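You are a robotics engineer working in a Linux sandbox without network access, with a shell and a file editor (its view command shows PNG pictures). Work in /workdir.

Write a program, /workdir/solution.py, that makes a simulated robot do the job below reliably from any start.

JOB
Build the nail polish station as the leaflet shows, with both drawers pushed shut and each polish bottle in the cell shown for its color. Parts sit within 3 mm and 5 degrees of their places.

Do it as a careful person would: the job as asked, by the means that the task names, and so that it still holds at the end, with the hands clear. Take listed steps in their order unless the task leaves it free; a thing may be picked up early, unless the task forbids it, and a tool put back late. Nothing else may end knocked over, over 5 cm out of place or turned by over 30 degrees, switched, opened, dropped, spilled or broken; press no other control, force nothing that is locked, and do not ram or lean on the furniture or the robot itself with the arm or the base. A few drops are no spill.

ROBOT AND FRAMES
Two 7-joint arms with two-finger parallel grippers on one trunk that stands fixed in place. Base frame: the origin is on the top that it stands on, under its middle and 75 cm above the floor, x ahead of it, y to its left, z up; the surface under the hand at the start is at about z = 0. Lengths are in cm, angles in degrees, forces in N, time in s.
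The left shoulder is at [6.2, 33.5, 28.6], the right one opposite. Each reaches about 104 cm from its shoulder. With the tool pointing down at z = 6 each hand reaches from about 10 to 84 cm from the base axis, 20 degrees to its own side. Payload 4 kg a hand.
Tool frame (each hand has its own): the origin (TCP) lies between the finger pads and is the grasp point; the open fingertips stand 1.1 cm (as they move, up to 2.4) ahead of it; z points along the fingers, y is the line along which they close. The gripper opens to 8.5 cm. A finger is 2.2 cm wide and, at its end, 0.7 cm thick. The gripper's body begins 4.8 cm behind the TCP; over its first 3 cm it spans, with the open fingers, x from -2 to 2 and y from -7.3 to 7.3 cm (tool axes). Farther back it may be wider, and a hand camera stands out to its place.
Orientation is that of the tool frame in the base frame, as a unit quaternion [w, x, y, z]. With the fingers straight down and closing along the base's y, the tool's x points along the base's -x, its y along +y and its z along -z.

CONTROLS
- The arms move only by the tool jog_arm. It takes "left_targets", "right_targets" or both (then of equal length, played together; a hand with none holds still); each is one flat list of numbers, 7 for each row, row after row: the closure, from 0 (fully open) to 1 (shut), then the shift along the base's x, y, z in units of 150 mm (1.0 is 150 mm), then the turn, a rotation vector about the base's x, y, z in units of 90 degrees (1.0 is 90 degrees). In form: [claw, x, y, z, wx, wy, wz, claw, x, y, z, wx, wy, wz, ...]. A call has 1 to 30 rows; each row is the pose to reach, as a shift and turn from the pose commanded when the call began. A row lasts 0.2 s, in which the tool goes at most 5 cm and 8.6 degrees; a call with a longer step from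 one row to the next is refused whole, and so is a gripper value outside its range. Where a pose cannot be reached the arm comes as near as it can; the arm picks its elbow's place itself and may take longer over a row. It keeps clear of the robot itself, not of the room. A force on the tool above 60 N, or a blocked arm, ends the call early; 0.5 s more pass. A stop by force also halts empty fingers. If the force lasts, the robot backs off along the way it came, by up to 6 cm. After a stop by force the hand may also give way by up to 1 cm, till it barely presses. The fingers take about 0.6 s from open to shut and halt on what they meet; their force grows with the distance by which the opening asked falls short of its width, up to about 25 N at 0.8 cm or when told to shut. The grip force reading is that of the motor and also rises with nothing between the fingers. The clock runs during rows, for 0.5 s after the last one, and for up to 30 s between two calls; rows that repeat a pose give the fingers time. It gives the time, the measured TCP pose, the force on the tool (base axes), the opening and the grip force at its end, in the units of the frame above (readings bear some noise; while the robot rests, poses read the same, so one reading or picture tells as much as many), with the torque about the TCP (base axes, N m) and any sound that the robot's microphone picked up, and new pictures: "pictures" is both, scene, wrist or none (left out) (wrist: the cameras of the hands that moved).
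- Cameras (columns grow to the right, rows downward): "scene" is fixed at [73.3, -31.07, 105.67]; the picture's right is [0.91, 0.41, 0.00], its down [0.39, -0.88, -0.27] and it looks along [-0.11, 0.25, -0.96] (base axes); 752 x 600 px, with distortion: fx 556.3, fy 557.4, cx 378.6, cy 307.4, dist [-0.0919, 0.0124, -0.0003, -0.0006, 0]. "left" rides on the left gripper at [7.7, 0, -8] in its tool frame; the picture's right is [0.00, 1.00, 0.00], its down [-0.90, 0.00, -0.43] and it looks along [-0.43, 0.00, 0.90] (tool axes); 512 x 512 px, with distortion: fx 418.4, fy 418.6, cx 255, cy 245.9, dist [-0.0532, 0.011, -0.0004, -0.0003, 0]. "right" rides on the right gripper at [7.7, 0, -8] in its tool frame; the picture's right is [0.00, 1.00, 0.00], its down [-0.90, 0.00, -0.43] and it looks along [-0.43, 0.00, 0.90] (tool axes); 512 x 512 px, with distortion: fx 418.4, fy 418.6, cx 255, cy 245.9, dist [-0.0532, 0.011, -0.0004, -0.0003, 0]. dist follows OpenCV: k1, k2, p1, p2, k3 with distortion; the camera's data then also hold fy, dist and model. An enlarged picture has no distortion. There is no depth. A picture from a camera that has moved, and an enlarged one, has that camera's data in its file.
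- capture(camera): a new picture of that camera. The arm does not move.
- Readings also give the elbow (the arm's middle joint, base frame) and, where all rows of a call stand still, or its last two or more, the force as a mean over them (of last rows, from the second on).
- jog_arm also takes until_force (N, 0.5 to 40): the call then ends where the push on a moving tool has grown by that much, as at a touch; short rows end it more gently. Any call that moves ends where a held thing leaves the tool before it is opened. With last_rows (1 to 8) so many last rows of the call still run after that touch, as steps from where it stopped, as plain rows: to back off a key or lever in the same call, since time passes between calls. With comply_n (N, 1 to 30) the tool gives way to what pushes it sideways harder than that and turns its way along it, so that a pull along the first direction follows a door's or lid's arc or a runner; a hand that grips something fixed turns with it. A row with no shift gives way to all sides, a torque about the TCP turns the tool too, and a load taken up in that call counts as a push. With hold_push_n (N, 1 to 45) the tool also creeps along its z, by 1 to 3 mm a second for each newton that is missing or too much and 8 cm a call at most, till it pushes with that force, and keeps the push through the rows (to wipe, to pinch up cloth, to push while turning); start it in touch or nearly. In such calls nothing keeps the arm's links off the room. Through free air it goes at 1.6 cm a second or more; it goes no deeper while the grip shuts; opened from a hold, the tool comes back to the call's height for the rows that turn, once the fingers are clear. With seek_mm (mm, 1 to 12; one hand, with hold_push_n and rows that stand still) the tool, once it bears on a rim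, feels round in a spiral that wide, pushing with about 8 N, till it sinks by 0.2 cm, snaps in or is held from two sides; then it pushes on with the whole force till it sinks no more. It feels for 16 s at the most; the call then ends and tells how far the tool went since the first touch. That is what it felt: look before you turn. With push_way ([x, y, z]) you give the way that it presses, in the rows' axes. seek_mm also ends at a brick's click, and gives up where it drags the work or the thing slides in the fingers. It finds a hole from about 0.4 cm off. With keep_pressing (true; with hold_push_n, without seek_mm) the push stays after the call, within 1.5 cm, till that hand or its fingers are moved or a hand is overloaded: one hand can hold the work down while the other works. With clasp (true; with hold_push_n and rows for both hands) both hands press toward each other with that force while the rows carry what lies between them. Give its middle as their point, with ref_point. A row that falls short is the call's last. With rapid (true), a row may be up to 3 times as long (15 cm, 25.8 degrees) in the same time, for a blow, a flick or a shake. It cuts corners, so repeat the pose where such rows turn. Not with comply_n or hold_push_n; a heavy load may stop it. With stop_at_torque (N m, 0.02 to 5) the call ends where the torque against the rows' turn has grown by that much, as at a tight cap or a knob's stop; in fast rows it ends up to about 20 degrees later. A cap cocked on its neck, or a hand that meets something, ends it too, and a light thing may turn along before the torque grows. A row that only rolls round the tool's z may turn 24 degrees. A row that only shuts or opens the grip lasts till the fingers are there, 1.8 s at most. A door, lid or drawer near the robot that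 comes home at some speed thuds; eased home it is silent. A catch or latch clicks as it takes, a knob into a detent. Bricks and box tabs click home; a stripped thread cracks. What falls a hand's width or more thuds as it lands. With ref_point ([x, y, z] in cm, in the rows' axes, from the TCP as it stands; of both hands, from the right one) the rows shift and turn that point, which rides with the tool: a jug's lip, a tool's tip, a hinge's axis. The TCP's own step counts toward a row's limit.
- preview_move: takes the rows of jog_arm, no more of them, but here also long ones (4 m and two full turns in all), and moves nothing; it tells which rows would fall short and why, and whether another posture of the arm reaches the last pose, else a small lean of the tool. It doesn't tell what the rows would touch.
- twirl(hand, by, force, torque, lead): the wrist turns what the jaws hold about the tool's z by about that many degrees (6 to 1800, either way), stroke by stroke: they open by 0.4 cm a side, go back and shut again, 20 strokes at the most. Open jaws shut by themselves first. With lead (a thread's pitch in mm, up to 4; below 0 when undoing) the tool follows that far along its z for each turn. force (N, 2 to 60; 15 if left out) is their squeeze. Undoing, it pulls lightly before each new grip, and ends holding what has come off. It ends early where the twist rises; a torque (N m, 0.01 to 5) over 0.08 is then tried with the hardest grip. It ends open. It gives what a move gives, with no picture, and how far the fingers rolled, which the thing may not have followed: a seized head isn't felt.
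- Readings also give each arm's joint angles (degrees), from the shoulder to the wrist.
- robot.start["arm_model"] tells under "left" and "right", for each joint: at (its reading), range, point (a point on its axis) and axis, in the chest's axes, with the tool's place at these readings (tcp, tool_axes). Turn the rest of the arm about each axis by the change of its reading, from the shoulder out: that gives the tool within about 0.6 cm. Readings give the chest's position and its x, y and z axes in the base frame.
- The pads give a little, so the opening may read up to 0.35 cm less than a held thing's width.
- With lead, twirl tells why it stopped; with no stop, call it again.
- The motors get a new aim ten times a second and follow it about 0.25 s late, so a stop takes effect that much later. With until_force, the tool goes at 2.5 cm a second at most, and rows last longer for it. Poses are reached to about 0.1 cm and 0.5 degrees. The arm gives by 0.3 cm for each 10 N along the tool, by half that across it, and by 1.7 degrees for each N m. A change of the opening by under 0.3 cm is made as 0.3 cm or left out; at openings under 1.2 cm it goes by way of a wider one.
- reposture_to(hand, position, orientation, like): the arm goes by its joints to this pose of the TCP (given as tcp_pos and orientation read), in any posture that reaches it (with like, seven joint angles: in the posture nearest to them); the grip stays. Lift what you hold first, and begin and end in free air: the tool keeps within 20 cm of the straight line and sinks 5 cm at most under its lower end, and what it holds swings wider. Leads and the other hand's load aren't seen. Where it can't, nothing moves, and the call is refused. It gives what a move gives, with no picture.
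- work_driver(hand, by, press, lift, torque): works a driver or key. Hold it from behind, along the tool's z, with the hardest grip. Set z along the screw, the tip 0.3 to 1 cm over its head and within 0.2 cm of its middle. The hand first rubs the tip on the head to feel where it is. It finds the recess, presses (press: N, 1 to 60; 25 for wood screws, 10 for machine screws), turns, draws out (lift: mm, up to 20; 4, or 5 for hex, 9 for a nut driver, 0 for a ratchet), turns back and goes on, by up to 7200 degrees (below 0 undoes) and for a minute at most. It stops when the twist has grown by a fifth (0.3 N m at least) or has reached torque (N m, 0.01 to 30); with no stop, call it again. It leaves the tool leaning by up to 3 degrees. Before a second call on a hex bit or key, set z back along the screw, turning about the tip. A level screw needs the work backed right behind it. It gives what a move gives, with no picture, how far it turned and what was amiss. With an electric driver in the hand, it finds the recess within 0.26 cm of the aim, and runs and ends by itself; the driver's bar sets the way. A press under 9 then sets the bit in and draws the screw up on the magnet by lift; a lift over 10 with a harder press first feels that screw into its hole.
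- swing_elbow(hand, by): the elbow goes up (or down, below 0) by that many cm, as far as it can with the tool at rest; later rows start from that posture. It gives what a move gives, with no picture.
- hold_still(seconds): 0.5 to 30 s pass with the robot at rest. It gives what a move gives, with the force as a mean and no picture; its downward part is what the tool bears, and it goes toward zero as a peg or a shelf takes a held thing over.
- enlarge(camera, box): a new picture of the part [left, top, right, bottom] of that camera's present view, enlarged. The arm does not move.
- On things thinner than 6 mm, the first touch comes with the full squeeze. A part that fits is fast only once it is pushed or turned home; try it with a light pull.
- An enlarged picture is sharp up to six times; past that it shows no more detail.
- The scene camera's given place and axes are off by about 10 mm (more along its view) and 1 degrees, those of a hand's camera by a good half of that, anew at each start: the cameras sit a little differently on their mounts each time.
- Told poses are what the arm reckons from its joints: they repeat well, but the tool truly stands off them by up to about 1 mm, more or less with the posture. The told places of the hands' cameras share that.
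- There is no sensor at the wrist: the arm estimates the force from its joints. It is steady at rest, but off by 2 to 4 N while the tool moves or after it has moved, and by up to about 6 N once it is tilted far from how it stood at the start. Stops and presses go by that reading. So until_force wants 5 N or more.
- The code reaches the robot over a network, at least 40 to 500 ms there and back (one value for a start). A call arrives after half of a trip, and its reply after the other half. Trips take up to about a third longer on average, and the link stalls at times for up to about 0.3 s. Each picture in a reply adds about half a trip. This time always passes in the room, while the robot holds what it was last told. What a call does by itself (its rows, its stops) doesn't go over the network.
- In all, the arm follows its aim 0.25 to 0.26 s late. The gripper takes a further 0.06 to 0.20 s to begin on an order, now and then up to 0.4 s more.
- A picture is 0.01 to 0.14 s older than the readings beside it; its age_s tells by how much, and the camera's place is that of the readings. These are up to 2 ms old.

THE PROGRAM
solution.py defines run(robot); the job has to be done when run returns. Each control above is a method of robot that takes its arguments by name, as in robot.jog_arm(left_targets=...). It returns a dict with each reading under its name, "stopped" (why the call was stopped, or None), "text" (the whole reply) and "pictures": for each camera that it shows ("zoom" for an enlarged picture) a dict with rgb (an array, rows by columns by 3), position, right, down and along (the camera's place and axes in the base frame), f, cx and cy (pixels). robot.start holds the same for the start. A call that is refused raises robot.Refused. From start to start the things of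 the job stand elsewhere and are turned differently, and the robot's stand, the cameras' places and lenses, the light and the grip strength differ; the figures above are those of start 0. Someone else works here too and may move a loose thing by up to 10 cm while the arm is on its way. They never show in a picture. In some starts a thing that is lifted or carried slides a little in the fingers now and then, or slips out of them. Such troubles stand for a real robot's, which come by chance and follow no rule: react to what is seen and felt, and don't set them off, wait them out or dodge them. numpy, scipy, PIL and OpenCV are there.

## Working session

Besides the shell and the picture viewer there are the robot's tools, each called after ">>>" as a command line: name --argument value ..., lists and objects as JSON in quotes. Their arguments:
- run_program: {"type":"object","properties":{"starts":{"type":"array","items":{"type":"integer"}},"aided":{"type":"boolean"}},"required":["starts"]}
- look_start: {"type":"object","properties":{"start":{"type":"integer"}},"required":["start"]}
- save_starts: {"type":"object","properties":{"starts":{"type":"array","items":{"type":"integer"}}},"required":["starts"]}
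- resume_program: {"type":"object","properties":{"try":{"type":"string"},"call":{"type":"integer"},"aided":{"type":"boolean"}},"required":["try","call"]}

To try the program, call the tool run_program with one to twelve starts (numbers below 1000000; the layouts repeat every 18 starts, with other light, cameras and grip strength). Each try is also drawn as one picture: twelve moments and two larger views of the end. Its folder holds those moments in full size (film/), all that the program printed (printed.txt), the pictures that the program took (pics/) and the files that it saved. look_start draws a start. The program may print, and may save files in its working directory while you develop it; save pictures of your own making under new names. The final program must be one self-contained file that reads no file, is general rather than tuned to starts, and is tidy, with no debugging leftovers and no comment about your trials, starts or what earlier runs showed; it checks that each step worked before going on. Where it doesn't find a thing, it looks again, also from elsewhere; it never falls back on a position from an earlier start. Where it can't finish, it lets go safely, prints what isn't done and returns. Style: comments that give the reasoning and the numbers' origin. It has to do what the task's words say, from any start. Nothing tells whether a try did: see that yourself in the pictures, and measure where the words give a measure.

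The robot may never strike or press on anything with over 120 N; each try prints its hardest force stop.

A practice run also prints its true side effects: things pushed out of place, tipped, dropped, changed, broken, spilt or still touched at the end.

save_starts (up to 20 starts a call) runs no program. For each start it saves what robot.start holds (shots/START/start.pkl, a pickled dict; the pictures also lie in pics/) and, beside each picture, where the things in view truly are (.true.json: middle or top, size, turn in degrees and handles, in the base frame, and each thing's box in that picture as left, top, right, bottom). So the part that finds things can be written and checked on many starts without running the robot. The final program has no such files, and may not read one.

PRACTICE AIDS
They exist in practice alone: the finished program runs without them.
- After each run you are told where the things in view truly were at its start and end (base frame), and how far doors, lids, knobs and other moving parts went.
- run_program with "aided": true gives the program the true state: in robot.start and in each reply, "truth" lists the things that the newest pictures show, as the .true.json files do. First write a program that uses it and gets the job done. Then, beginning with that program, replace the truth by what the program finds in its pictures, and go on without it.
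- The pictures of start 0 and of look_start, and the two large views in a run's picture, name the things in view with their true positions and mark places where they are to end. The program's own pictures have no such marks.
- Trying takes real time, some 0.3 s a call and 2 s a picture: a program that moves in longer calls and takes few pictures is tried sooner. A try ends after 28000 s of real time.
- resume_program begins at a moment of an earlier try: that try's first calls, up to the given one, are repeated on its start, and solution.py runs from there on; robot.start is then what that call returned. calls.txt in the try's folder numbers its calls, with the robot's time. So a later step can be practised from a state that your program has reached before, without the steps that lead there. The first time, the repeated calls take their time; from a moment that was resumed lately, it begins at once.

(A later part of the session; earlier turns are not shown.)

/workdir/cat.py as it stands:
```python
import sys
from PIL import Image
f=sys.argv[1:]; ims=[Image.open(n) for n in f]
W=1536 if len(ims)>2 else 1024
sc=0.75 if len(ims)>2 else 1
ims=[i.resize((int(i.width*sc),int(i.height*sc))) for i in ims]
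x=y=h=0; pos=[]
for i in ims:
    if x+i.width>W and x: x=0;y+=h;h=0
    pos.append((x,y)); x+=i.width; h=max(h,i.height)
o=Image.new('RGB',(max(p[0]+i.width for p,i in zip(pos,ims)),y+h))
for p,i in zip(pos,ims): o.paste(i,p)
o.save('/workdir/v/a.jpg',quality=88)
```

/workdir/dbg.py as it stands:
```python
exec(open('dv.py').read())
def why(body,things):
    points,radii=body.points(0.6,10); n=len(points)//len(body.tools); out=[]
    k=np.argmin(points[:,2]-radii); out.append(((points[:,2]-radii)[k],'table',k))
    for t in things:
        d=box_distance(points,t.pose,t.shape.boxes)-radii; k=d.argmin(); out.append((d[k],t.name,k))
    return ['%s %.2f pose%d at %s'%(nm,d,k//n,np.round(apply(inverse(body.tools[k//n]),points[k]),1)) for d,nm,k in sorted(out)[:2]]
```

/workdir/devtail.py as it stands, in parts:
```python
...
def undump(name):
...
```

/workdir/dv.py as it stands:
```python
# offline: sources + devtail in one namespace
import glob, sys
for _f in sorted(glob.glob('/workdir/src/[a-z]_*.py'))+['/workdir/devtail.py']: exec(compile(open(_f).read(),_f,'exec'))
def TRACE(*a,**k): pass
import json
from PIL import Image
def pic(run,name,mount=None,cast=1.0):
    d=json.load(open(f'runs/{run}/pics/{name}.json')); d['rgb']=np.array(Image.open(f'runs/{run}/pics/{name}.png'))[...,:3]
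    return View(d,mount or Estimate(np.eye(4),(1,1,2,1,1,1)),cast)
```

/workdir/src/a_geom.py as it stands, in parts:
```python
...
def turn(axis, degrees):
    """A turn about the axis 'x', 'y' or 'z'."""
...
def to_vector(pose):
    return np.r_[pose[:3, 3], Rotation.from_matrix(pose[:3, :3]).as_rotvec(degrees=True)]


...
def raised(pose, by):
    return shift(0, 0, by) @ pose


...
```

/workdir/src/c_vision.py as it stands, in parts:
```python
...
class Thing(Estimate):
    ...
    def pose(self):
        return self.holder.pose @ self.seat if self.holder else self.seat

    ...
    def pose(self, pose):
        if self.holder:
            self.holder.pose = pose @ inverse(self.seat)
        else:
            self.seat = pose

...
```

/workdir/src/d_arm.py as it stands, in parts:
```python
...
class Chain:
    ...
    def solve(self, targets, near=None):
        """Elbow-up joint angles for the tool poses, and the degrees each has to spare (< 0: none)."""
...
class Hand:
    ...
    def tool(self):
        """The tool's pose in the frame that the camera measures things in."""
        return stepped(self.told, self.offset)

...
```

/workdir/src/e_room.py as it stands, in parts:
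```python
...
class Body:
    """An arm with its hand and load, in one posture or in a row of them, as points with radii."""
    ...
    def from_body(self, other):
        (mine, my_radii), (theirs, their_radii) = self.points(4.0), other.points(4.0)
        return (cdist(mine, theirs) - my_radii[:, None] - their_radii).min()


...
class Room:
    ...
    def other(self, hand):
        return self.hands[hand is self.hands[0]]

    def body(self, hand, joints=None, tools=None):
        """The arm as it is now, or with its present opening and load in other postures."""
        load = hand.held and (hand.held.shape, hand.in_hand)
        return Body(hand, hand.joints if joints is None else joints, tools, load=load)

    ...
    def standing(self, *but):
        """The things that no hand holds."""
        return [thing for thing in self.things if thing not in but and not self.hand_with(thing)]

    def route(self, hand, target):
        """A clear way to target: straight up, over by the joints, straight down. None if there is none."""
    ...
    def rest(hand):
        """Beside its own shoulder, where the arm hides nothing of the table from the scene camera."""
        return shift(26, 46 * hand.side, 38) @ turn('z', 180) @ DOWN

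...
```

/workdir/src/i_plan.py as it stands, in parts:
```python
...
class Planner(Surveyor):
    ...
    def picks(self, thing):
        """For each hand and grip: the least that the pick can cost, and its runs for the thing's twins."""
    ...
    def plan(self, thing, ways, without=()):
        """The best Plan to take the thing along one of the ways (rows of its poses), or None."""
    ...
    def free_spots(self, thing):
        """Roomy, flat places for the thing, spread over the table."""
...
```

View /workdir/v/a.jpg

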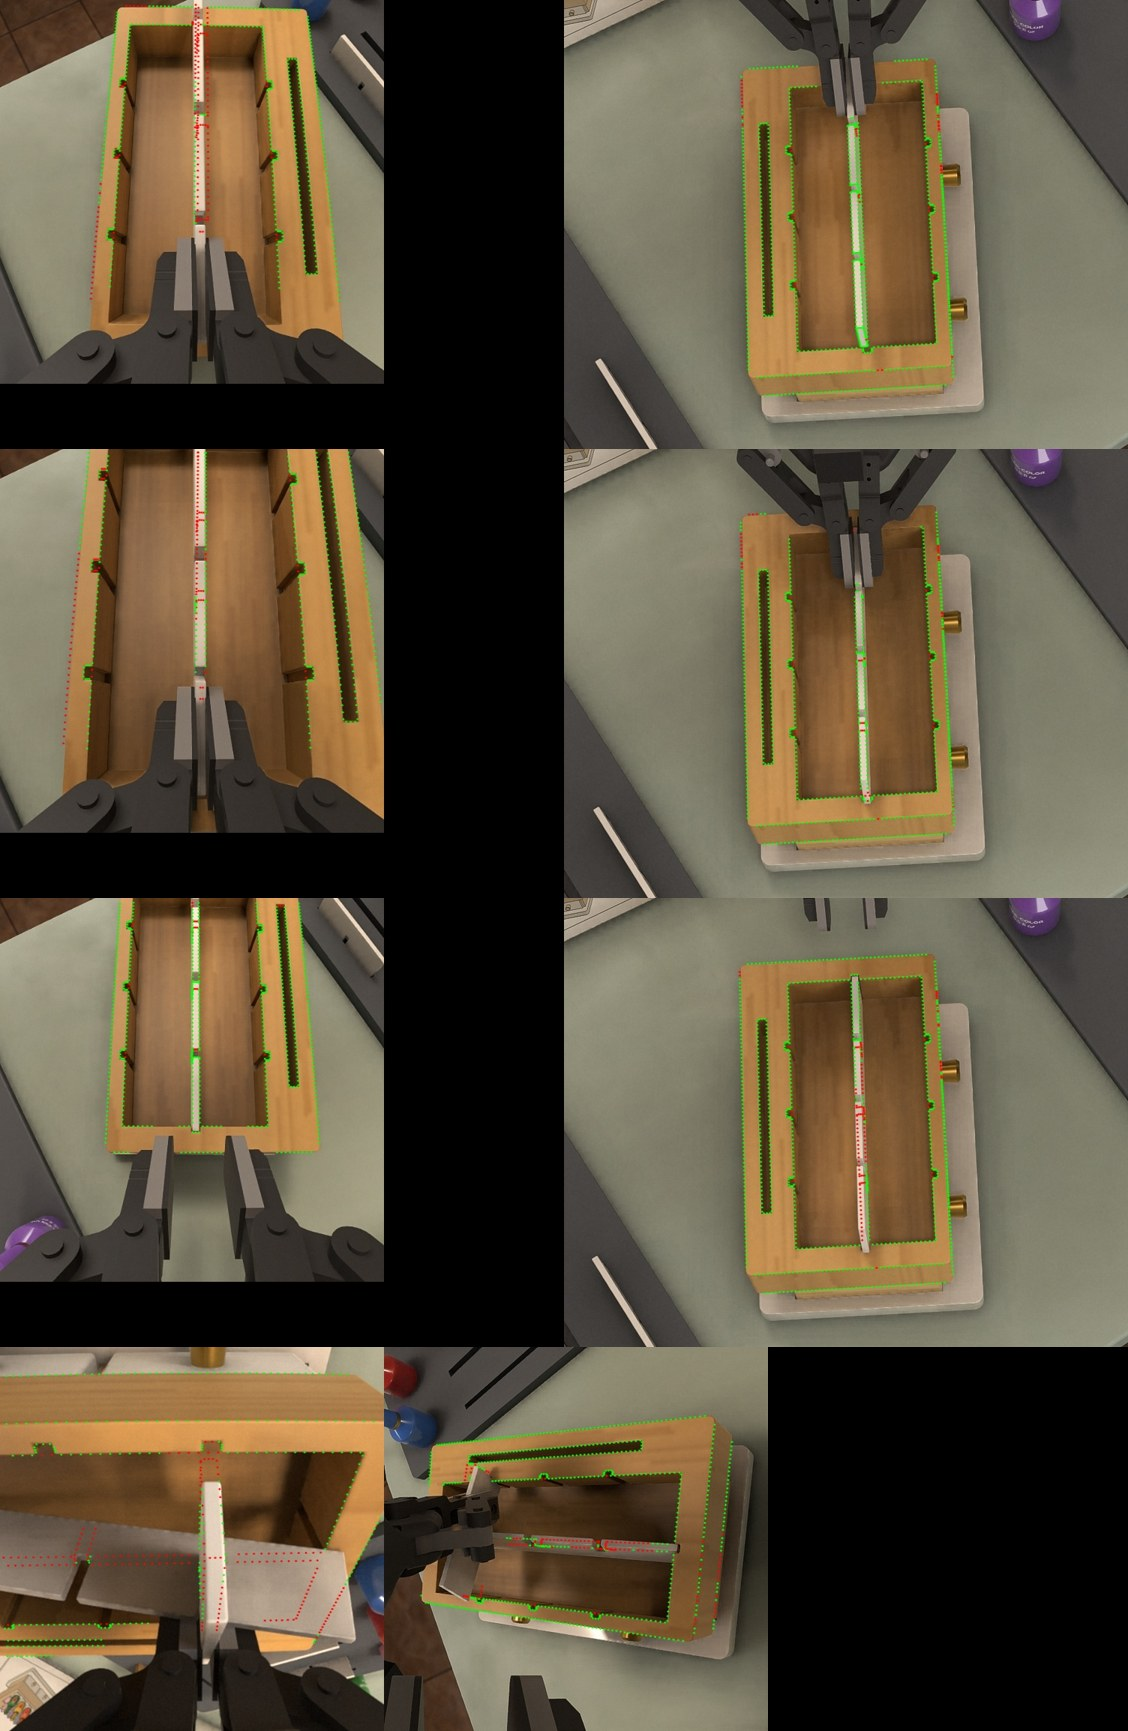

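```bash
cd /workdir && T=runs/024_start6/trace.txt; grep -E " (drag|trouble) " $T | head -8 | cut -c1-150; grep -E "long div" $T | grep -E " (plan|measure|lower|home|verify|seek|aim) "| cut -c1-170 | head -28; echo; T=runs/024_start3/trace.txt;  grep -E " tray " $T | grep -E " (plan|measure|lower|home|verify|seek) "| cut -c1-170; grep -E " (drag|trouble|enter|shut) " $T | cut -c1-140 | head -24
```

```text
72 c80 t156 drag short panel 8.0 [0 8 -0 0 0 0]
80 c93 t171 trouble  the base met something as it was dragged
83 c99 t186 drag short panel 5.66 [-4 4 0 0 0 0]
91 c114 t209 trouble  the base met something as it was dragged
94 c120 t224 drag short panel 2.0 [0 2 0 0 0 0]
345 c472 t788 trouble  the long divider does not go in
373 c506 t837 trouble  the long divider is not where it should show in the pictures
399 c565 t981 trouble  the long divider is never where it was last seen
288 c394 t618 plan long divider left [7.02 0 3.65 -0 -144 -0] 0 8.06
292 c411 t659 measure long divider [0.35 0.03 1.29 0.16 -11.19 -0.46] [0.07 -0.03 -0.29 0.05 -0.04 -0.74]
296 c415 t663 measure long divider [0.09 0.04 1.7 0.1 -11.07 -0.62] [0.03 -0.07 -0.43 0.02 -0.04 -0.66]
299 c416 t665 aim long divider 1 [0.04 0.04]
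300 c417 t667 lower long divider [0.02 -0.03 -3.32 -0.06 -0.15 -0.09] 2.2 [0.4 0.1 1.5] stopped in row 7 (left hand): the force on the tool changed 
301 c419 t667 measure long divider [0.01 0.03 2.25 0.13 -9.04 -0.51] [0.01 -0.04 -0.46 0.03 -0.04 -0.77]
304 c419 t667 home long divider 0.37 2.22 [-0.37 -0.04 1.98 -0.64 1.58 0.01]
305 c423 t670 measure long divider [-0.2 0.03 2.05 0.09 -8.03 -0.52] [0.07 -0.07 -0.45 0.03 -0.04 -0.73]
308 c429 t677 aim long divider 5 [0.05 0.04]
309 c430 t679 lower long divider [0.03 0.01 -3.27 0.42 0.14 0] 1.59 [0.9 0.3 0.8] stopped in row 9 (left hand): the force on the tool changed 
310 c431 t696 seek long divider 1.5 None
311 c433 t696 measure long divider [-0.2 0.05 2.78 0.14 -11.64 -0.64] [0.06 -0.07 -0.4 0 -0.06 -0.71]
314 c433 t696 home long divider 0.55 1.15 [-0.27 0.25 0.6 -0 -3.71 -0.49]
315 c437 t700 measure long divider [-0.38 0.04 2.45 0.15 -8.01 -0.48] [0.07 -0.08 -0.43 0.02 -0.05 -0.65]
318 c443 t707 aim long divider 5 [0.06 -0.01]
319 c444 t710 lower long divider [0.04 0.02 -3.27 -0.19 0.15 -0.01] 1.21 [1.5 -0.2 1.1] stopped in row 10 (left hand): the force on the tool changed
320 c445 t727 seek long divider 0.98 None
321 c447 t727 measure long divider [-0.05 0.06 3.23 0.13 -11.72 -0.68] [0.05 -0.07 -0.4 0.01 -0.06 -0.69]
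324 c447 t727 home long divider 0.65 0.81 [-0.42 0.06 0.24 -0.12 -3.76 0.34]
325 c451 t731 measure long divider [-0.19 0.05 2.64 0.11 -11.76 -0.56] [0.05 -0.06 -0.48 0.02 -0.03 -0.72]
328 c452 t733 aim long divider 1 [0.05 0.03]
329 c453 t736 lower long divider [0.03 0.01 -3.33 0.18 0.17 0.14] 1.28 [0.4 1.1 0.2] stopped in row 11 (left hand): the force on the tool changed
330 c454 t754 seek long divider 1.11 None
331 c456 t754 measure long divider [-0.17 0.07 3.3 0.16 -15.7 -0.65] [0.01 -0.07 -0.44 0.01 -0.04 -0.7]
334 c456 t754 home long divider 0.37 0.86 [-0.13 0.08 0.27 -0 -3.92 0.22]
335 c460 t758 measure long divider [-0.62 0.05 2.65 0.1 -11.62 -0.46] [0.05 -0.06 -0.4 0.04 -0.03 -0.64]
338 c466 t765 aim long divider 5 [0.09 0.03]
339 c467 t768 lower long divider [-0.04 -0.03 -3.3 -0.12 -0.2 -0.17] 0.8 [1.3 0.7 1.2] stopped in row 12 (left hand): the force on the tool changed

147 c176 t292 plan tray right [-0 4.42 4.01 0 180 0] 0 0.39
153 c191 t328 measure tray [-0.03 -0.03 0.01 -0.79 0.2 -0.12] [0.02 -0.13 0.04 -0.11 0.01 -0.04]
157 c195 t332 measure tray [-0.05 -0.02 0.02 -0.79 0.07 -0.17] [0.05 -0.03 0.08 0 -0.12 -0.06]
161 c202 t340 lower tray [0.06 0.06 -0.78 0.18 -0.22 0.36] 0.14 [0.7 -0.3 3] None
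162 c204 t340 measure tray [-0.05 -0.02 0.02 -0.49 -0.62 -0.26] [0.03 0.02 -0 -0.02 -0.01 -0.02]
165 c204 t340 home tray 0.77 0.32 [0.71 0.09 0.27 -0.03 -0.24 0.35]
166 c208 t343 measure tray [-0.04 -0.02 0.02 -0.5 -0.65 -0.27] [0.02 0.01 -0.01 -0.01 -0.01 -0.02]
170 c215 t351 lower tray [-0.02 -0.03 -0.76 0.02 -0.25 0.18] 0.25 [-1.4 -0.3 4.5] None
171 c216 t368 seek tray 0.1 None
172 c218 t368 measure tray [-0.06 -0.01 -0.14 0.08 -0.84 -0.37] [-0.02 -0.02 -0.01 -0.02 -0.03 -0.01]
175 c218 t368 home tray 0.35 0.38 [-0.22 0.03 0.3 -0.25 -0.33 -0.69]
176 c222 t371 measure tray [-0.05 -0.01 -0.15 0.1 -0.8 -0.4] [-0.01 0 -0.02 0.01 -0.02 -0.02]
180 c229 t380 lower tray [-0.03 -0 -0.79 0.29 0.14 -0.25] 0.41 [-0.7 0.1 -1.8] stopped in row 4 (right hand): the force on the tool changed
181 c230 t397 seek tray 0.26 None
182 c232 t397 measure tray [-0.04 -0.01 -0.27 0.36 -1.72 -0.2] [0 0.01 0.03 0.01 -0.01 0.02]
185 c232 t397 home tray 0.08 0.4 [0.07 0.04 0.34 -0.06 -0.29 -0.04]
186 c236 t400 measure tray [-0.04 -0.01 -0.27 0.37 -1.72 -0.2] [0.03 -0.01 0.01 0.01 0.02 -0.01]
190 c240 t406 lower tray [0.03 0.01 -0.78 -0.22 0.05 0.07] 0.43 [0.2 -0.1 -1.3] stopped in row 4 (right hand): the force on the tool changed
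191 c241 t423 seek tray 0.41 None
192 c243 t423 measure tray [-0.04 -0 -0.29 0.58 -1.97 -0.29] [0.02 0.01 -0.03 -0.01 -0.02 -0.02]
195 c243 t423 home tray 0.12 0.44 [-0.03 0.01 0.37 -0.12 -0.33 0.35]
196 c247 t426 measure tray [-0.04 -0 -0.29 0.51 -1.95 -0.29] [0 0 0.03 0.01 -0.02 0]
200 c254 t435 lower tray [-0.01 -0.06 -0.81 0.39 0.01 0.19] 0.38 [1.7 -0.5 -1.7] stopped in row 4 (right hand): the force on the tool changed
201 c255 t452 seek tray 0.38 None
202 c257 t452 measure tray [-0.03 -0 -0.29 0.69 -2.57 -0.31] [0.02 -0.01 -0.03 0.01 -0.04 -0.03]
205 c257 t452 home tray 0.28 0.43 [-0.13 -0.1 0.35 -0.09 -0.45 0.54]
209 c272 t486 measure tray [-0.04 -0.02 0.1 -0.53 -2.3 -0.23] [0.07 -0.07 0.04 0.03 0.07 -0.07]
213 c276 t490 measure tray [-0.05 -0.02 0.12 -0.52 -2.33 -0.26] [0.01 -0.01 0.02 0.02 0.02 -0.02]
217 c280 t496 lower tray [-0.03 0.01 -0.75 0.12 0.12 0.07] 0.31 [-1.4 -1.8 4.1] None
218 c282 t496 measure tray [-0.05 -0.02 0.12 -0.5 -2.72 -0.28] [-0.01 0.03 -0.02 -0 -0.02 -0.03]
221 c282 t496 home tray 0.12 0.3 [-0.06 0.08 0.25 -0.05 -0.27 -0.03]
222 c286 t499 measure tray [-0.05 -0.02 0.11 -0.52 -2.8 -0.27] [0.02 -0.03 0.02 0.02 0.01 -0.03]
226 c293 t507 lower tray [-0.05 -0.04 -0.86 -0.47 -0.12 0.05] 0.24 [-0.5 -0.7 -0.9] stopped in row 4 (right hand): the force on the tool changed
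227 c295 t507 measure tray [-0.05 -0.02 0.11 -0.48 -2.93 -0.29] [-0.01 0.01 0.02 0.01 -0.02 -0]
230 c295 t507 home tray 0.06 0.29 [-0.01 0.05 0.22 0.16 -0.31 -0.05]
231 c299 t512 verify tray 0.2 0.39 [-0.06 0.05 0.08 2.68 -0.26 -0.22]
63 c66 t143 drag short panel 0.0 [0 0 0 0 0 0]
206 c259 t454 trouble  the tray does not go in
252 c327 t559 enter drawer [-0.03 0.41 0.1 0.9 -0.37 -1.64] [1.7 -0.6 -1] None
259 c342 t581 shut drawer 0.36 0.92
281 c380 t649 enter drawer [0.07 -2.91 -0.1 -2.7 -0.01 -0.98] [-0.6 -0.5 -1.9] stopped in row 3 (right hand): the force on the tool changed 
289 c388 t657 enter drawer [-0.01 -2.85 0.05 0.16 -0.12 0.05] [-1.5 -0.6 -1] stopped in row 3 (right hand): the force on the tool changed by
297 c399 t666 enter drawer [-0.05 -2.91 0.07 2.61 -0.07 1.39] [-1.5 -0.5 -0.6] stopped in row 4 (right hand): the force on the tool changed 
305 c409 t676 enter drawer [0 -2.87 -0.05 0.02 0.06 -0.14] [-1.6 -1.4 -0.2] stopped in row 3 (right hand): the force on the tool changed by 
313 c419 t684 enter drawer [0.15 -2.96 -0.06 0.32 -0.39 0.5] [-0.3 -0.1 -2.4] stopped in row 4 (right hand): the force on the tool changed b
314 c421 t687 trouble  the drawer does not go in
328 c446 t735 enter drawer [-0.01 -2.91 0.03 0.67 0.12 0.17] [0.5 -0.1 -0.7] stopped in row 4 (right hand): the force on the tool changed by
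336 c453 t742 enter drawer [0.15 -2.61 -0.03 0.54 -0.16 0.48] [-1.2 0.3 -0.5] stopped in row 4 (right hand): the force on the tool changed b
344 c460 t748 enter drawer [0.04 -2.43 -0.03 0.74 0.13 0.44] [-0.4 -0.7 -0.6] stopped in row 6 (right hand): the force on the tool changed b
352 c468 t755 enter drawer [0.29 -2.53 -0.13 -0.11 -0.22 0.76] [1.6 -0.1 -0.5] stopped in row 5 (right hand): the force on the tool changed 
360 c475 t763 enter drawer [-0.02 0.24 -0.2 -0.13 0.67 0.3] [0.5 0.5 -0.9] None
367 c488 t782 shut drawer -7.71 0.0
368 c489 t782 trouble  the drawer is not shut yet
373 c504 t823 shut drawer -0.36 0.0
374 c505 t823 trouble  the drawer is not shut yet
380 c520 t853 shut drawer 0.36 0.6
386 c532 t878 trouble  there is no clear way for the right hand
388 c535 t885 trouble  there is no clear way for the right hand
390 c537 t888 trouble  there is no clear way for the right hand
392 c539 t890 trouble  there is no clear way for the right hand
```

```bash
cd /workdir && python3 cat.py runs/024_start3/tr/{157,162,182,231}_*.jpg; sed -n 153,165p runs/024_start3/trace.txt | grep confirm; grep verify runs/024_start3/trace.txt | cut -c1-120
```

```text
154 c191 t328 confirm tray [0.94 0.99] [157 579]
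155 c191 t328 confirm base [0 0.89] [0 391]
158 c195 t332 confirm tray [0.94 0.96] [157 576]
159 c195 t332 confirm base [0 0.87] [0 229]
163 c204 t340 confirm tray [0.94 0.99] [157 535]
164 c204 t340 confirm base [0 0.73] [0 235]
59 c66 t143 verify short panel 0.03 -0.03 [-0.01 -0 -0.03 0.13 0.07 -0.2]
82 c93 t177 verify short panel 0.07 -0.02 [0.05 0.03 -0.03 0.25 0.08 -0.22]
112 c137 t243 verify short panel 0.06 -0.0 [0.04 0.05 -0.01 0.14 -0.03 0.05]
143 c176 t292 verify long panel 0.11 0.01 [0.09 0.02 -0 -0.11 0.06 0.17]
231 c299 t512 verify tray 0.2 0.39 [-0.06 0.05 0.08 2.68 -0.26 -0.22]
```

View /workdir/v/a.jpg

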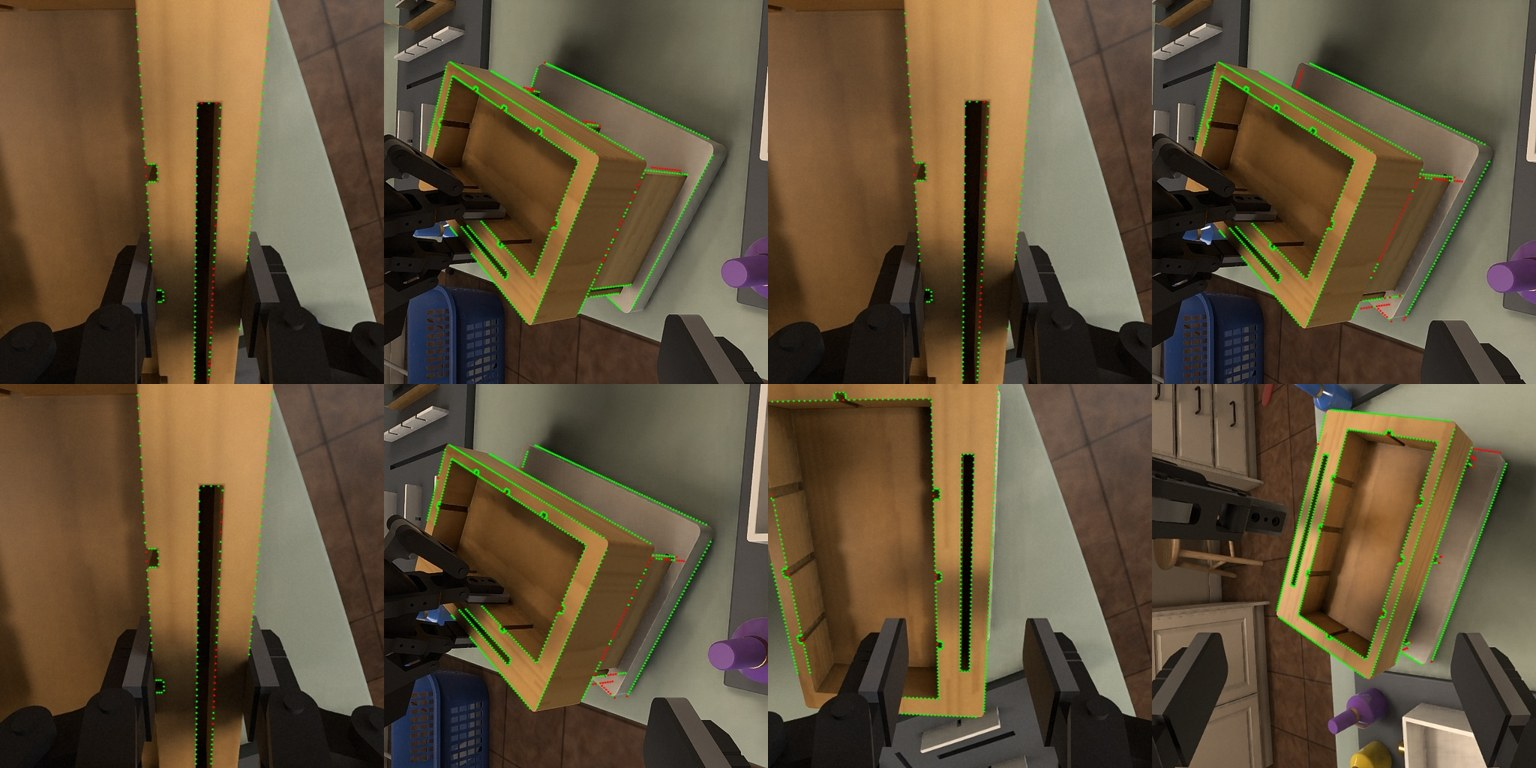

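```bash
cd /workdir && cat > t13.py <<'E'
exec(open('dbg.py').read())
import re
for run,ck in (('024_start2',None),('024_start3',None),('024_start7',None)):
    f=max(glob.glob(f'runs/{run}/ck_*.pkl'),key=lambda s:int(re.findall(r'ck_(\d+)',s)[0]))
    job,_=undump(f); print(run,f)
    for h in job.hands:
        print(' ',h.name,h.joints,h.tool[:3,3],h.tool[:3,2],h.held and h.held.name,h.gap,h.chain.solve(h.tool,h.joints)[1], why(job.body(h),job.standing()), 'apart',job.body(h).from_body(job.body(job.other(h))).round(1),'route',job.route(h,job.rest(h)) is not None)
E
python3 t13.py; tail -22 runs/024_start7/trace.txt | head -12| cut -c1-160; grep -A8 "plan long div" runs/024_start3/trace.txt | cut -c1-150; python3 cat.py $(ls runs/024_start7/tr/*trouble* | head -1) $(ls runs/024_start1/tr/*trouble* | head -1)  $(ls runs/024_start3/tr/*trouble* | tail -1)
```

```text
024_start2 runs/024_start2/ck_418.pkl
  left [63.9 6.5 1.6 119 62.4 35.2 -29.7] [41.54 -0.59 30.81] [0.69 -0.21 -0.69] None 2.0 [26.38] ['mast 6.05 pose0 at [-5.3 -3.2 -39.4]', 'tray 18.08 pose0 at [-1.1 1.7 2.4]'] apart -1.7 route False
  right [35.6 64.6 -39.6 34.8 63.7 112.7 52.9] [58.23 -3.19 21.37] [0.14 -0.59 -0.79] short divider 0.4 [14.45] ['tray 9.01 pose0 at [5.7 0.3 -1.1]', 'long divider 9.02 pose0 at [1.7 0.2 2.1]'] apart -1.7 route False
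024_start3 runs/024_start3/ck_543.pkl
  left [30.5 57.4 -44.9 57.9 56.4 45.4 -33.1] [60.26 -25.74 20.07] [0.41 -0.41 -0.81] long divider 0.39 [47.41] ['basket 5.21 pose0 at [10.4 0.2 12.1]', 'mirror 6.03 pose0 at [8.4 0.2 10.6]'] apart -1.2 route False
  right [14 61.8 -4.2 19.1 -25.8 105 -81.6] [64.15 -2.45 26.62] [-0.24 0.43 -0.87] None 8.5 [8.02] ['leaflet 12.66 pose0 at [-3.6 42.1 -15.7]', 'tray 15.32 pose0 at [1.1 4.2 1.1]'] apart -1.2 route False
024_start7 runs/024_start7/ck_217.pkl
  left [-32.9 -10.6 0.7 102.6 0.1 87.9 33.6] [26 46.03 38.01] [0 0 -1] None 8.53 [29.04] ['arm foot 14.04 pose0 at [-1.1 4.9 1.1]', 'mast 16.77 pose0 at [-26.5 16.8 -32.1]'] apart 20.3 route True
  right [67 12.7 -0.5 71.6 0.3 94.9 -112.7] [21.81 4.83 41.77] [0.01 0.01 -1] None 0.0 [22.06] ['tray -1.36 pose0 at [-1.1 0 2.4]', 'mast 3.95 pose0 at [6.4 14.3 -29.6]'] apart 20.3 route False
149 c197 t296 verify long panel 0.08 0.05 [0.02 0.01 -0.02 0.19 -0.47 -0.4]
150 c197 t296 confirm base [0.91 0.94] [458 494]
151 c197 t296 confirm long panel [0.95 1] [188 175]
152 c197 t296 CK  4 the long panel
153 c197 t296 plan tray right [-0 4.42 4.01 0 180 0] 0 0.49
154 c203 t310 settle tray 0.98 540
155 c203 t310 approach tray 0.19 0.58
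156 c205 t312 settle tray 0.97 309
157 c205 t312 approach tray 0.27 0.38
158 c207 t316 grip tray 2.84 2.85
159 c210 t321 trouble  the right arm was stopped: stopped in row 10 (right hand): the held thing left the tool; the commanded pose is now the measured one
160 c210 t321 CK  trouble
382 c520 t853 plan long divider left [7.02 0 3.65 -0 -144 -0] 1 7.81
383 c527 t871 settle rack 0.97 504
384 c527 t871 approach long divider 0.15 0.05
385 c530 t876 grip long divider 0.39 0.4
386 c532 t878 trouble  there is no clear way for the right hand
387 c532 t878 CK  trouble
388 c535 t885 trouble  there is no clear way for the right hand
389 c535 t885 CK  trouble
390 c537 t888 trouble  there is no clear way for the right hand
```

View /workdir/v/a.jpg

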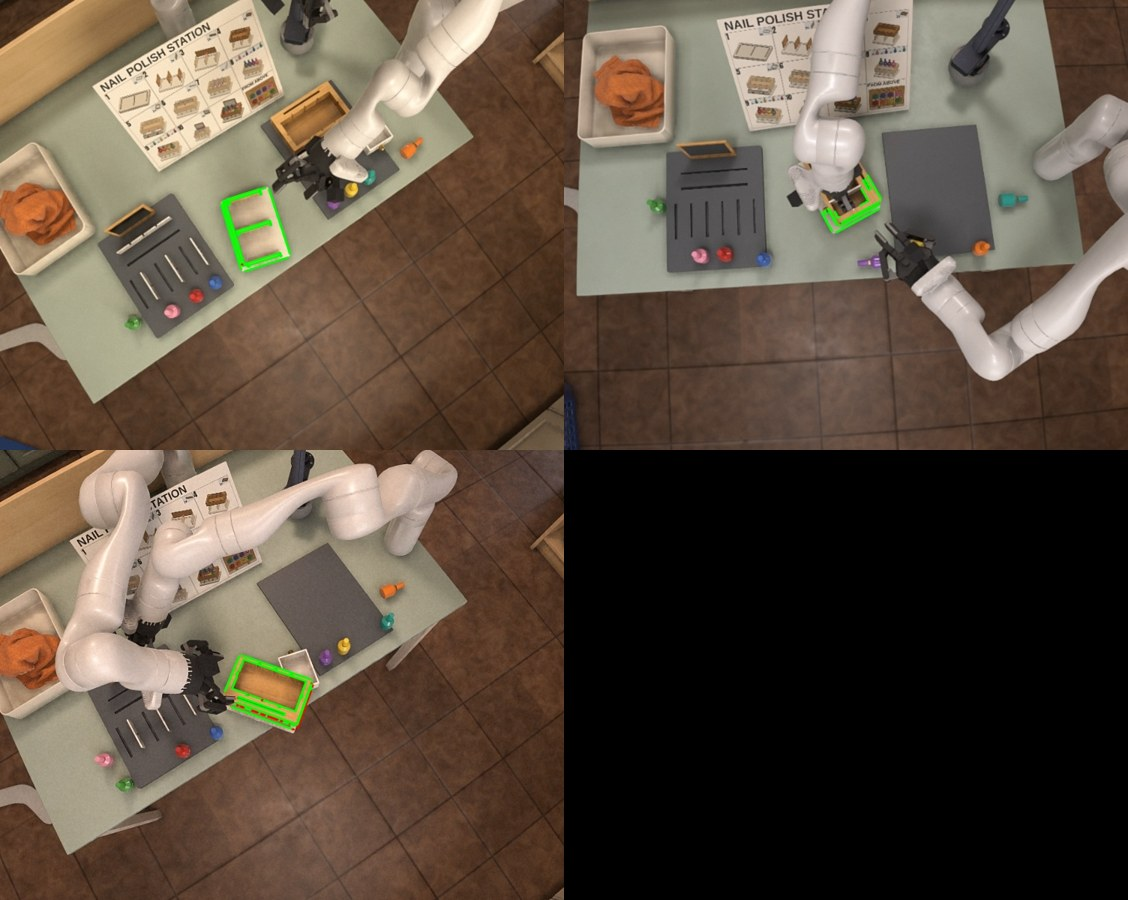

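```bash
cd /workdir && python3 cat.py runs/024_start6/tr/{292,301,321}_*.jpg; for s in 0 1 2 3 6 7; do echo -n "$s: "; grep -B4 "CK  over" runs/024_start$s/trace.txt | grep " measure " | sed 's/.*measure //; s/\] \[.*//; s/\[//' | awk '{n=NF; printf "%s %.1f,%.1f,%.0f | ", substr($1,1,2) substr($2,1,1), $(n-5),$(n-3),$(n-1)}'; echo; done; grep -E "^(7[3-9]|8[0-9]) " runs/024_start6/trace.txt | grep -v confirm| cut -c1-150
```

```text
0: shp -0.1,-0.1,0 | shp -0.1,0.1,1 | shp -0.1,0.1,1 | lop 0.1,0.2,3 | tr0 0.0,0.1,0 | dr- -0.1,0.2,0 | dr- -0.1,0.1,-0 | lod -0.0,0.0,0 | shd -0.1,0.0,1 | shd -0.0,0.1,-0 | shd -0.1,-0.5,1 | teb 0.0,-0.2,-0 | blb -0.0,0.0,-0 | blb -0.2,0.1,1 | pub 0.1,-0.2,-0 | pib 0.4,0.2,0 | reb -0.1,-0.0,-0 | orb 0.0,-0.1,-0 | yeb 0.1,-0.2,-1 | grb 0.1,-0.2,-1 | mi- -0.1,0.0,0 | 
1: shp -0.1,-0.1,0 | shp -0.0,-0.0,-0 | shp -0.2,0.0,1 | lop 0.1,-0.1,-0 | tr- -0.0,0.1,-0 | dr0 0.0,-0.0,0 | dr0 0.1,-0.1,0 | lod 0.2,-0.2,-0 | shd -0.1,-0.1,0 | shd -0.1,-0.0,0 | shd 0.0,-0.1,1 | teb -0.1,0.1,0 | teb -0.0,0.1,-1 | teb -0.1,0.1,-1 | teb -0.1,0.1,-1 | teb -0.1,0.1,-1 | 
2: shp 0.1,-0.1,-0 | shp -0.0,0.1,0 | shp -0.4,0.0,0 | lop 0.2,-0.1,-0 | tr- -0.0,1.1,1 | dr0 0.2,-0.2,-0 | dr0 0.0,0.0,-0 | lod -0.3,0.0,-5 | shd 0.0,-0.0,-0 | 
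3: shp 0.1,-0.0,0 | shp -0.0,-0.0,-1 | shp 0.0,0.0,-1 | lop -0.1,0.1,0 | tr- -0.0,0.0,0 | tr- -0.0,0.1,-2 | dr0 0.0,0.0,0 | dr0 0.1,-0.1,3 | dr0 0.0,0.1,1 | 
6: shp -0.2,0.1,0 | shp -0.3,-0.1,0 | shp 0.1,-0.1,0 | lop 0.2,-0.1,-1 | tr0 0.0,-0.0,-0 | dr0 0.0,-0.1,-0 | dr- -0.1,0.0,-1 | lod 0.3,1.3,-11 | lod -1.6,3.3,-15 | 
7: shp 0.0,-0.1,-1 | shp 0.1,-0.1,-0 | shp 0.0,-0.1,0 | lop 0.1,-0.1,-0 | 
73 c80 t156 plan short panel right [-0 0 5.41 0 180 0] 0 0.04
74 c84 t160 settle base 1.0 671
75 c84 t160 approach short panel 0.03 0.23
76 c87 t165 grip short panel 0.6 0.6
77 c92 t171 verify short panel 0.06 -0.0 [-0.06 -0.02 -0.02 0.02 0.15 0.08]
80 c93 t171 trouble  the base met something as it was dragged
81 c93 t171 CK  trouble
82 c99 t186 settle base 1.0 694
83 c99 t186 drag short panel 5.66 [-4 4 0 0 0 0]
84 c99 t186 plan short panel right [0 -0 5.41 -180 0 0] 1 0.14
85 c105 t197 settle base 1.0 658
86 c105 t197 approach short panel 0.03 0.03
87 c108 t203 grip short panel 0.6 0.6
88 c113 t209 verify short panel 0.12 0.17 [0.07 0.09 0.13 1.32 -0.35 -0.13]
```

View /workdir/v/a.jpg

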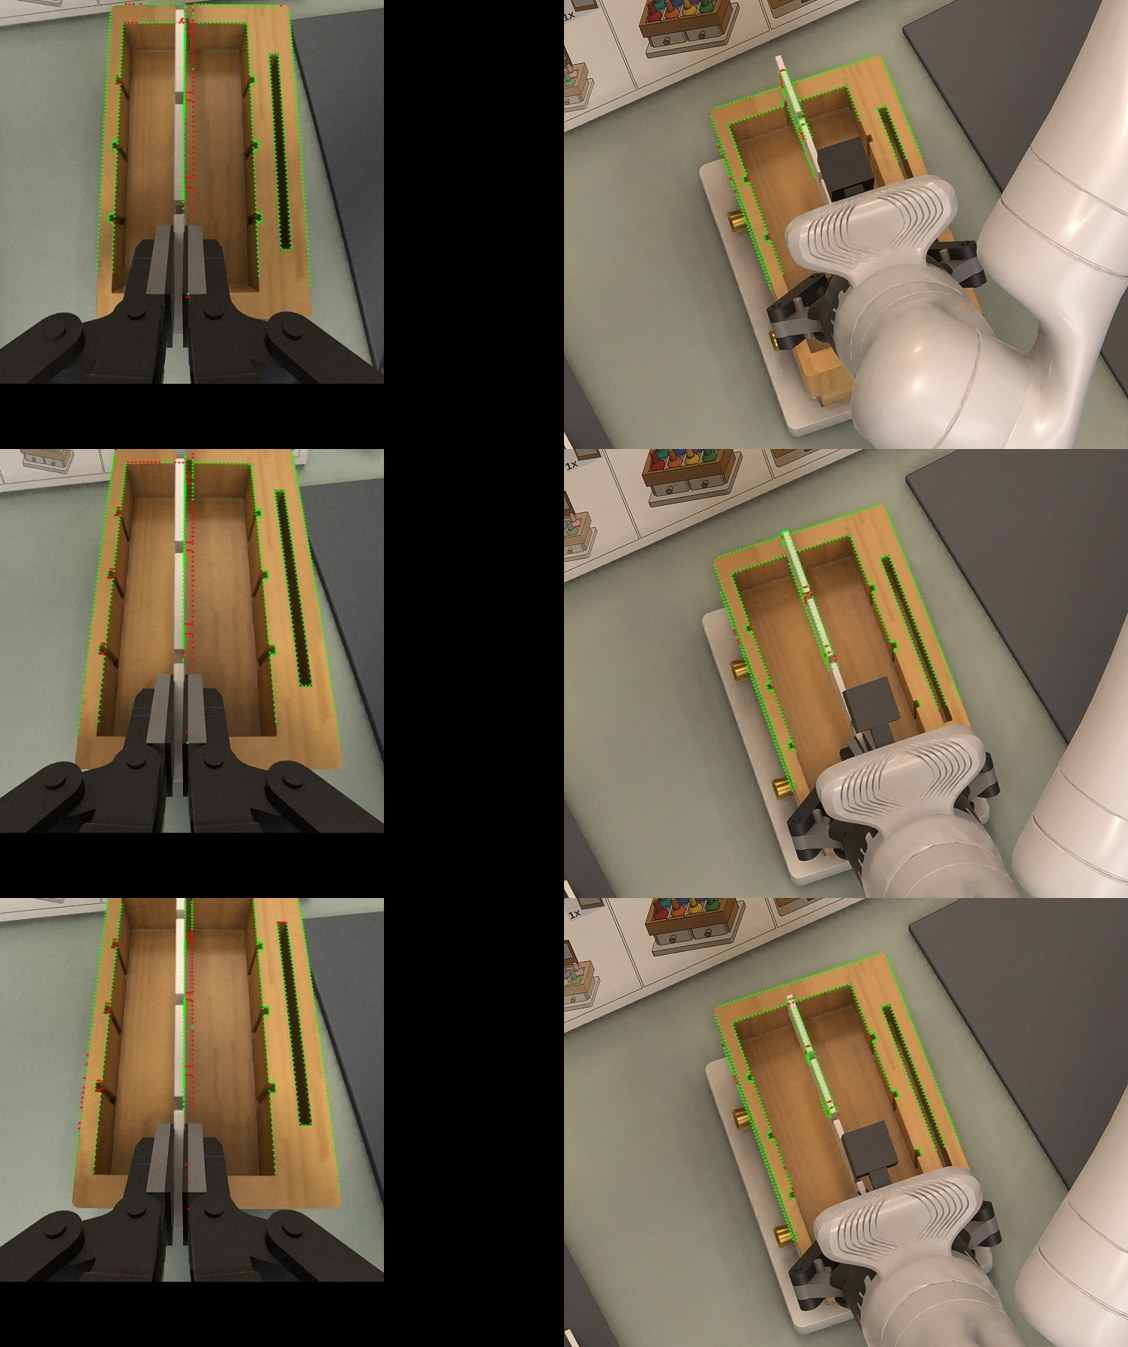

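```bash
cd /workdir && grep -E "teal" runs/024_start1/trace.txt | grep -E " (plan|lower|bottle teal|grip|trouble) " | cut -c1-150 | head -32; python3 - <<'E'
exec(open('dbg.py').read())
import re
fs=sorted(glob.glob('runs/024_start1/ck_*.pkl'),key=lambda s:int(re.findall(r'ck_(\d+)',s)[0]))
job,_=undump(fs[-1]); b=job.bottles['teal']; print(fs[-1],b.pose[:3,3],b.pose[:3,2])
print([s[:3,3] for s in job.free_spots(b)])
print([(round(o[0],1),o[1].name[0],to_vector(o[2].tool)[4].round()) for o in job.picks(b)[:12]])
E
```

```text
25 c39 t89 bottle teal bottle 0.0 0.62 0.63
26 c39 t89 bottle teal bottle 90.0 0.79 0.91
27 c40 t89 bottle teal bottle 0.0 0.6 0.34
28 c40 t89 bottle teal bottle 90.0 0.77 0.95
325 c430 t670 trouble  no grip on the teal bottle suits both where it is and where it goes
327 c430 t670 plan teal bottle right [-1.47 0 1.46 0 70 0] 104 3.76
328 c435 t683 bottle teal bottle 0.0 0.7 0.54
329 c435 t683 bottle teal bottle 90.0 0.75 0.81
332 c437 t685 bottle teal bottle 0.0 0.45 0.35
333 c437 t685 bottle teal bottle 90.0 0.6 0.9
336 c439 t689 grip teal bottle 3.28 3.4
342 c448 t698 lower teal bottle [-0.02 0.17 -1.41 -0.06 0.2 0.11] -0.16 [-0.3 -1.5 3.4] None
343 c451 t702 bottle teal bottle 0.0 0.67 0.26
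344 c451 t702 bottle teal bottle 90.0 0.81 0.95
346 c452 t702 trouble  no grip on the teal bottle suits both where it is and where it goes
348 c452 t702 plan teal bottle right [-1.57 0 2 0 90 0] 104 3.05
349 c456 t710 bottle teal bottle 0.0 0.81 0.36
350 c456 t710 bottle teal bottle 90.0 0.88 0.96
353 c458 t712 bottle teal bottle 0.0 0.8 0.34
354 c458 t712 bottle teal bottle 90.0 0.85 0.94
357 c460 t716 grip teal bottle 3.28 3.4
363 c469 t725 lower teal bottle [0.04 -0.07 -1.38 -0.52 -0.17 0.43] -0.21 [-0.6 -1.9 4.8] None
364 c472 t729 bottle teal bottle 0.0 0.82 0.29
365 c472 t729 bottle teal bottle 90.0 0.88 0.98
367 c473 t729 trouble  no grip on the teal bottle suits both where it is and where it goes
369 c473 t729 plan teal bottle right [-1.57 0 2 0 90 0] 104 3.02
370 c477 t735 bottle teal bottle 0.0 0.81 0.38
371 c477 t735 bottle teal bottle 90.0 0.88 0.96
374 c479 t737 bottle teal bottle 0.0 0.81 0.34
375 c479 t737 bottle teal bottle 90.0 0.86 0.92
378 c481 t741 grip teal bottle 3.28 3.4
384 c490 t750 lower teal bottle [-0 0.06 -1.41 -0.33 -0.1 0.26] -0.27 [-0.3 -1.9 4.5] None
runs/024_start1/ck_536.pkl [36.91 18.18 2.42] [-0.51 0.86 -0]
[array([30, 4, 0.8]), array([34, 12, 0.8]), array([24, 10, 0.8]), array([28, 18, 0.8]), array([36, 20, 0.8]), array([16, 2, 0]), array([54, -40, 0])]
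[(np.float64(2.6), 'r', np.float64(120.0)), (np.float64(2.7), 'l', np.float64(130.0)), (np.float64(2.8), 'r', np.float64(-120.0)), (np.float64(2.8), 'r', np.float64(-130.0)), (np.float64(2.9), 'l', np.float64(-130.0)), (np.float64(2.9), 'l', np.float64(120.0)), (np.float64(3.0), 'r', np.float64(90.0)), (np.float64(3.1), 'l', np.float64(-120.0)), (np.float64(3.3), 'r', np.float64(-90.0)), (np.float64(3.4), 'r', np.float64(70.0)), (np.float64(3.4), 'l', np.float64(90.0)), (np.float64(3.4), 'l', np.float64(140.0))]
```

```bash
cd /workdir && python3 - <<'E'
exec(open('dbg.py').read())
job,_=undump('runs/024_start1/ck_536.pkl'); b=job.bottles['teal']
others=job.standing(b)
for least,hand,grip,runs in job.picks(b)[:30]:
    if grip.width>2 or not np.isfinite(least): continue
    i=np.argmin(runs[2]); body=Body(hand,runs[1][i],runs[0][i],grip.opening)
    print(round(least,1),hand.name,to_vector(grip.tool)[4].round(),runs[0][i,-1,:3,2],why(body,others))
poses=[spot @ turn('z', spin) for spot in job.free_spots(b) for spin in range(0, 360, 30)]
ways = np.array([[raised(pose, 5), raised(pose, 1.5), pose] for pose in poses])
p=job.plan(b,ways); print(p and (p.cost,p.way,p.hand.name))
E
```

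```text
2.6 right 120.0 [0.45 -0.32 -0.83] ['mast -3.18 pose2 at [33.9 26 -21.4]', 'arm foot -0.36 pose2 at [0 -0 -27.2]']
2.7 left 130.0 [-0.13 -0.83 -0.54] ['orange bottle -1.66 pose4 at [-2 -4.6 -6.7]', 'mat -0.56 pose4 at [-2 -6.2 -4.8]']
2.8 right -120.0 [0.45 -0.32 -0.83] ['mast -3.17 pose2 at [-33.9 -26 -21.4]', 'arm foot -0.35 pose2 at [-0 0 -27.2]']
2.8 right -130.0 [0.8 -0.28 -0.54] ['arm foot -10.86 pose3 at [-0 0 -31]', 'mast -10.78 pose2 at [-36.5 -2.4 -28.2]']
2.9 left -130.0 [-0.13 -0.83 -0.54] ['orange bottle -1.66 pose4 at [2 4.6 -6.7]', 'mat -0.56 pose4 at [2 6.2 -4.8]']
2.9 left 120.0 [-0.27 -0.75 -0.61] ['orange bottle -1.16 pose4 at [-2 -1.1 -8.9]', 'mat -0.40 pose4 at [-1.6 -5 -2]']
3.1 left -120.0 [-0.27 -0.75 -0.61] ['orange bottle -1.16 pose4 at [2 1.1 -8.9]', 'mat -0.40 pose4 at [1.6 5 -2]']
3.4 left 140.0 [0.12 -0.82 -0.55] ['orange bottle -1.60 pose4 at [-1.4 -5.7 -6.2]', 'mat -0.39 pose4 at [-1.1 -2.4 1.6]']
3.5 left -140.0 [0.12 -0.82 -0.55] ['orange bottle -1.60 pose4 at [1.4 5.7 -6.2]', 'mat -0.39 pose4 at [1.1 2.4 1.6]']
3.5 right 90.0 [0 -0 -1] ['mat 1.09 pose4 at [-1.1 -2.1 2.3]', 'table 2.00 pose4 at [-1.1 -2.1 2.3]']
3.5 right 130.0 [0.66 -0.36 -0.66] ['arm foot -8.42 pose2 at [0 -0 -27.2]', 'mast -6.99 pose2 at [34.2 13.6 -23.2]']
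3.8 right -90.0 [0 -0 -1] ['mat 1.09 pose4 at [1.1 2.1 2.3]', 'table 2.00 pose4 at [1.1 2.1 2.3]']
3.9 left 90.0 [-0.22 -0.14 -0.97] ['mat 0.55 pose4 at [-1.1 -2.1 2.3]', 'table 1.46 pose4 at [-1.1 -2.1 2.3]']
3.9 right 105.0 [0.35 -0.1 -0.93] ['mast -1.05 pose2 at [27.3 20.7 -38.8]', 'mat 0.29 pose4 at [-1.1 2.1 2.3]']
4.1 right -105.0 [0.35 -0.1 -0.93] ['mast -1.05 pose2 at [-27.3 -20.7 -38.8]', 'mat 0.29 pose4 at [1.1 -2.2 2.3]']
4.1 left -90.0 [-0.22 -0.14 -0.97] ['mat 0.55 pose4 at [1.1 2.1 2.3]', 'table 1.46 pose4 at [1.1 2.1 2.3]']
4.1 left 105.0 [-0.28 -0.47 -0.84] ['mat -0.16 pose4 at [-1.1 -2.1 2.3]', 'orange bottle 0.36 pose4 at [-4.4 -1.8 -8.1]']
4.4 left -105.0 [-0.28 -0.47 -0.84] ['mat -0.16 pose4 at [1.1 2.1 2.3]', 'orange bottle 0.43 pose4 at [4.8 1.8 -8.3]']
None
```

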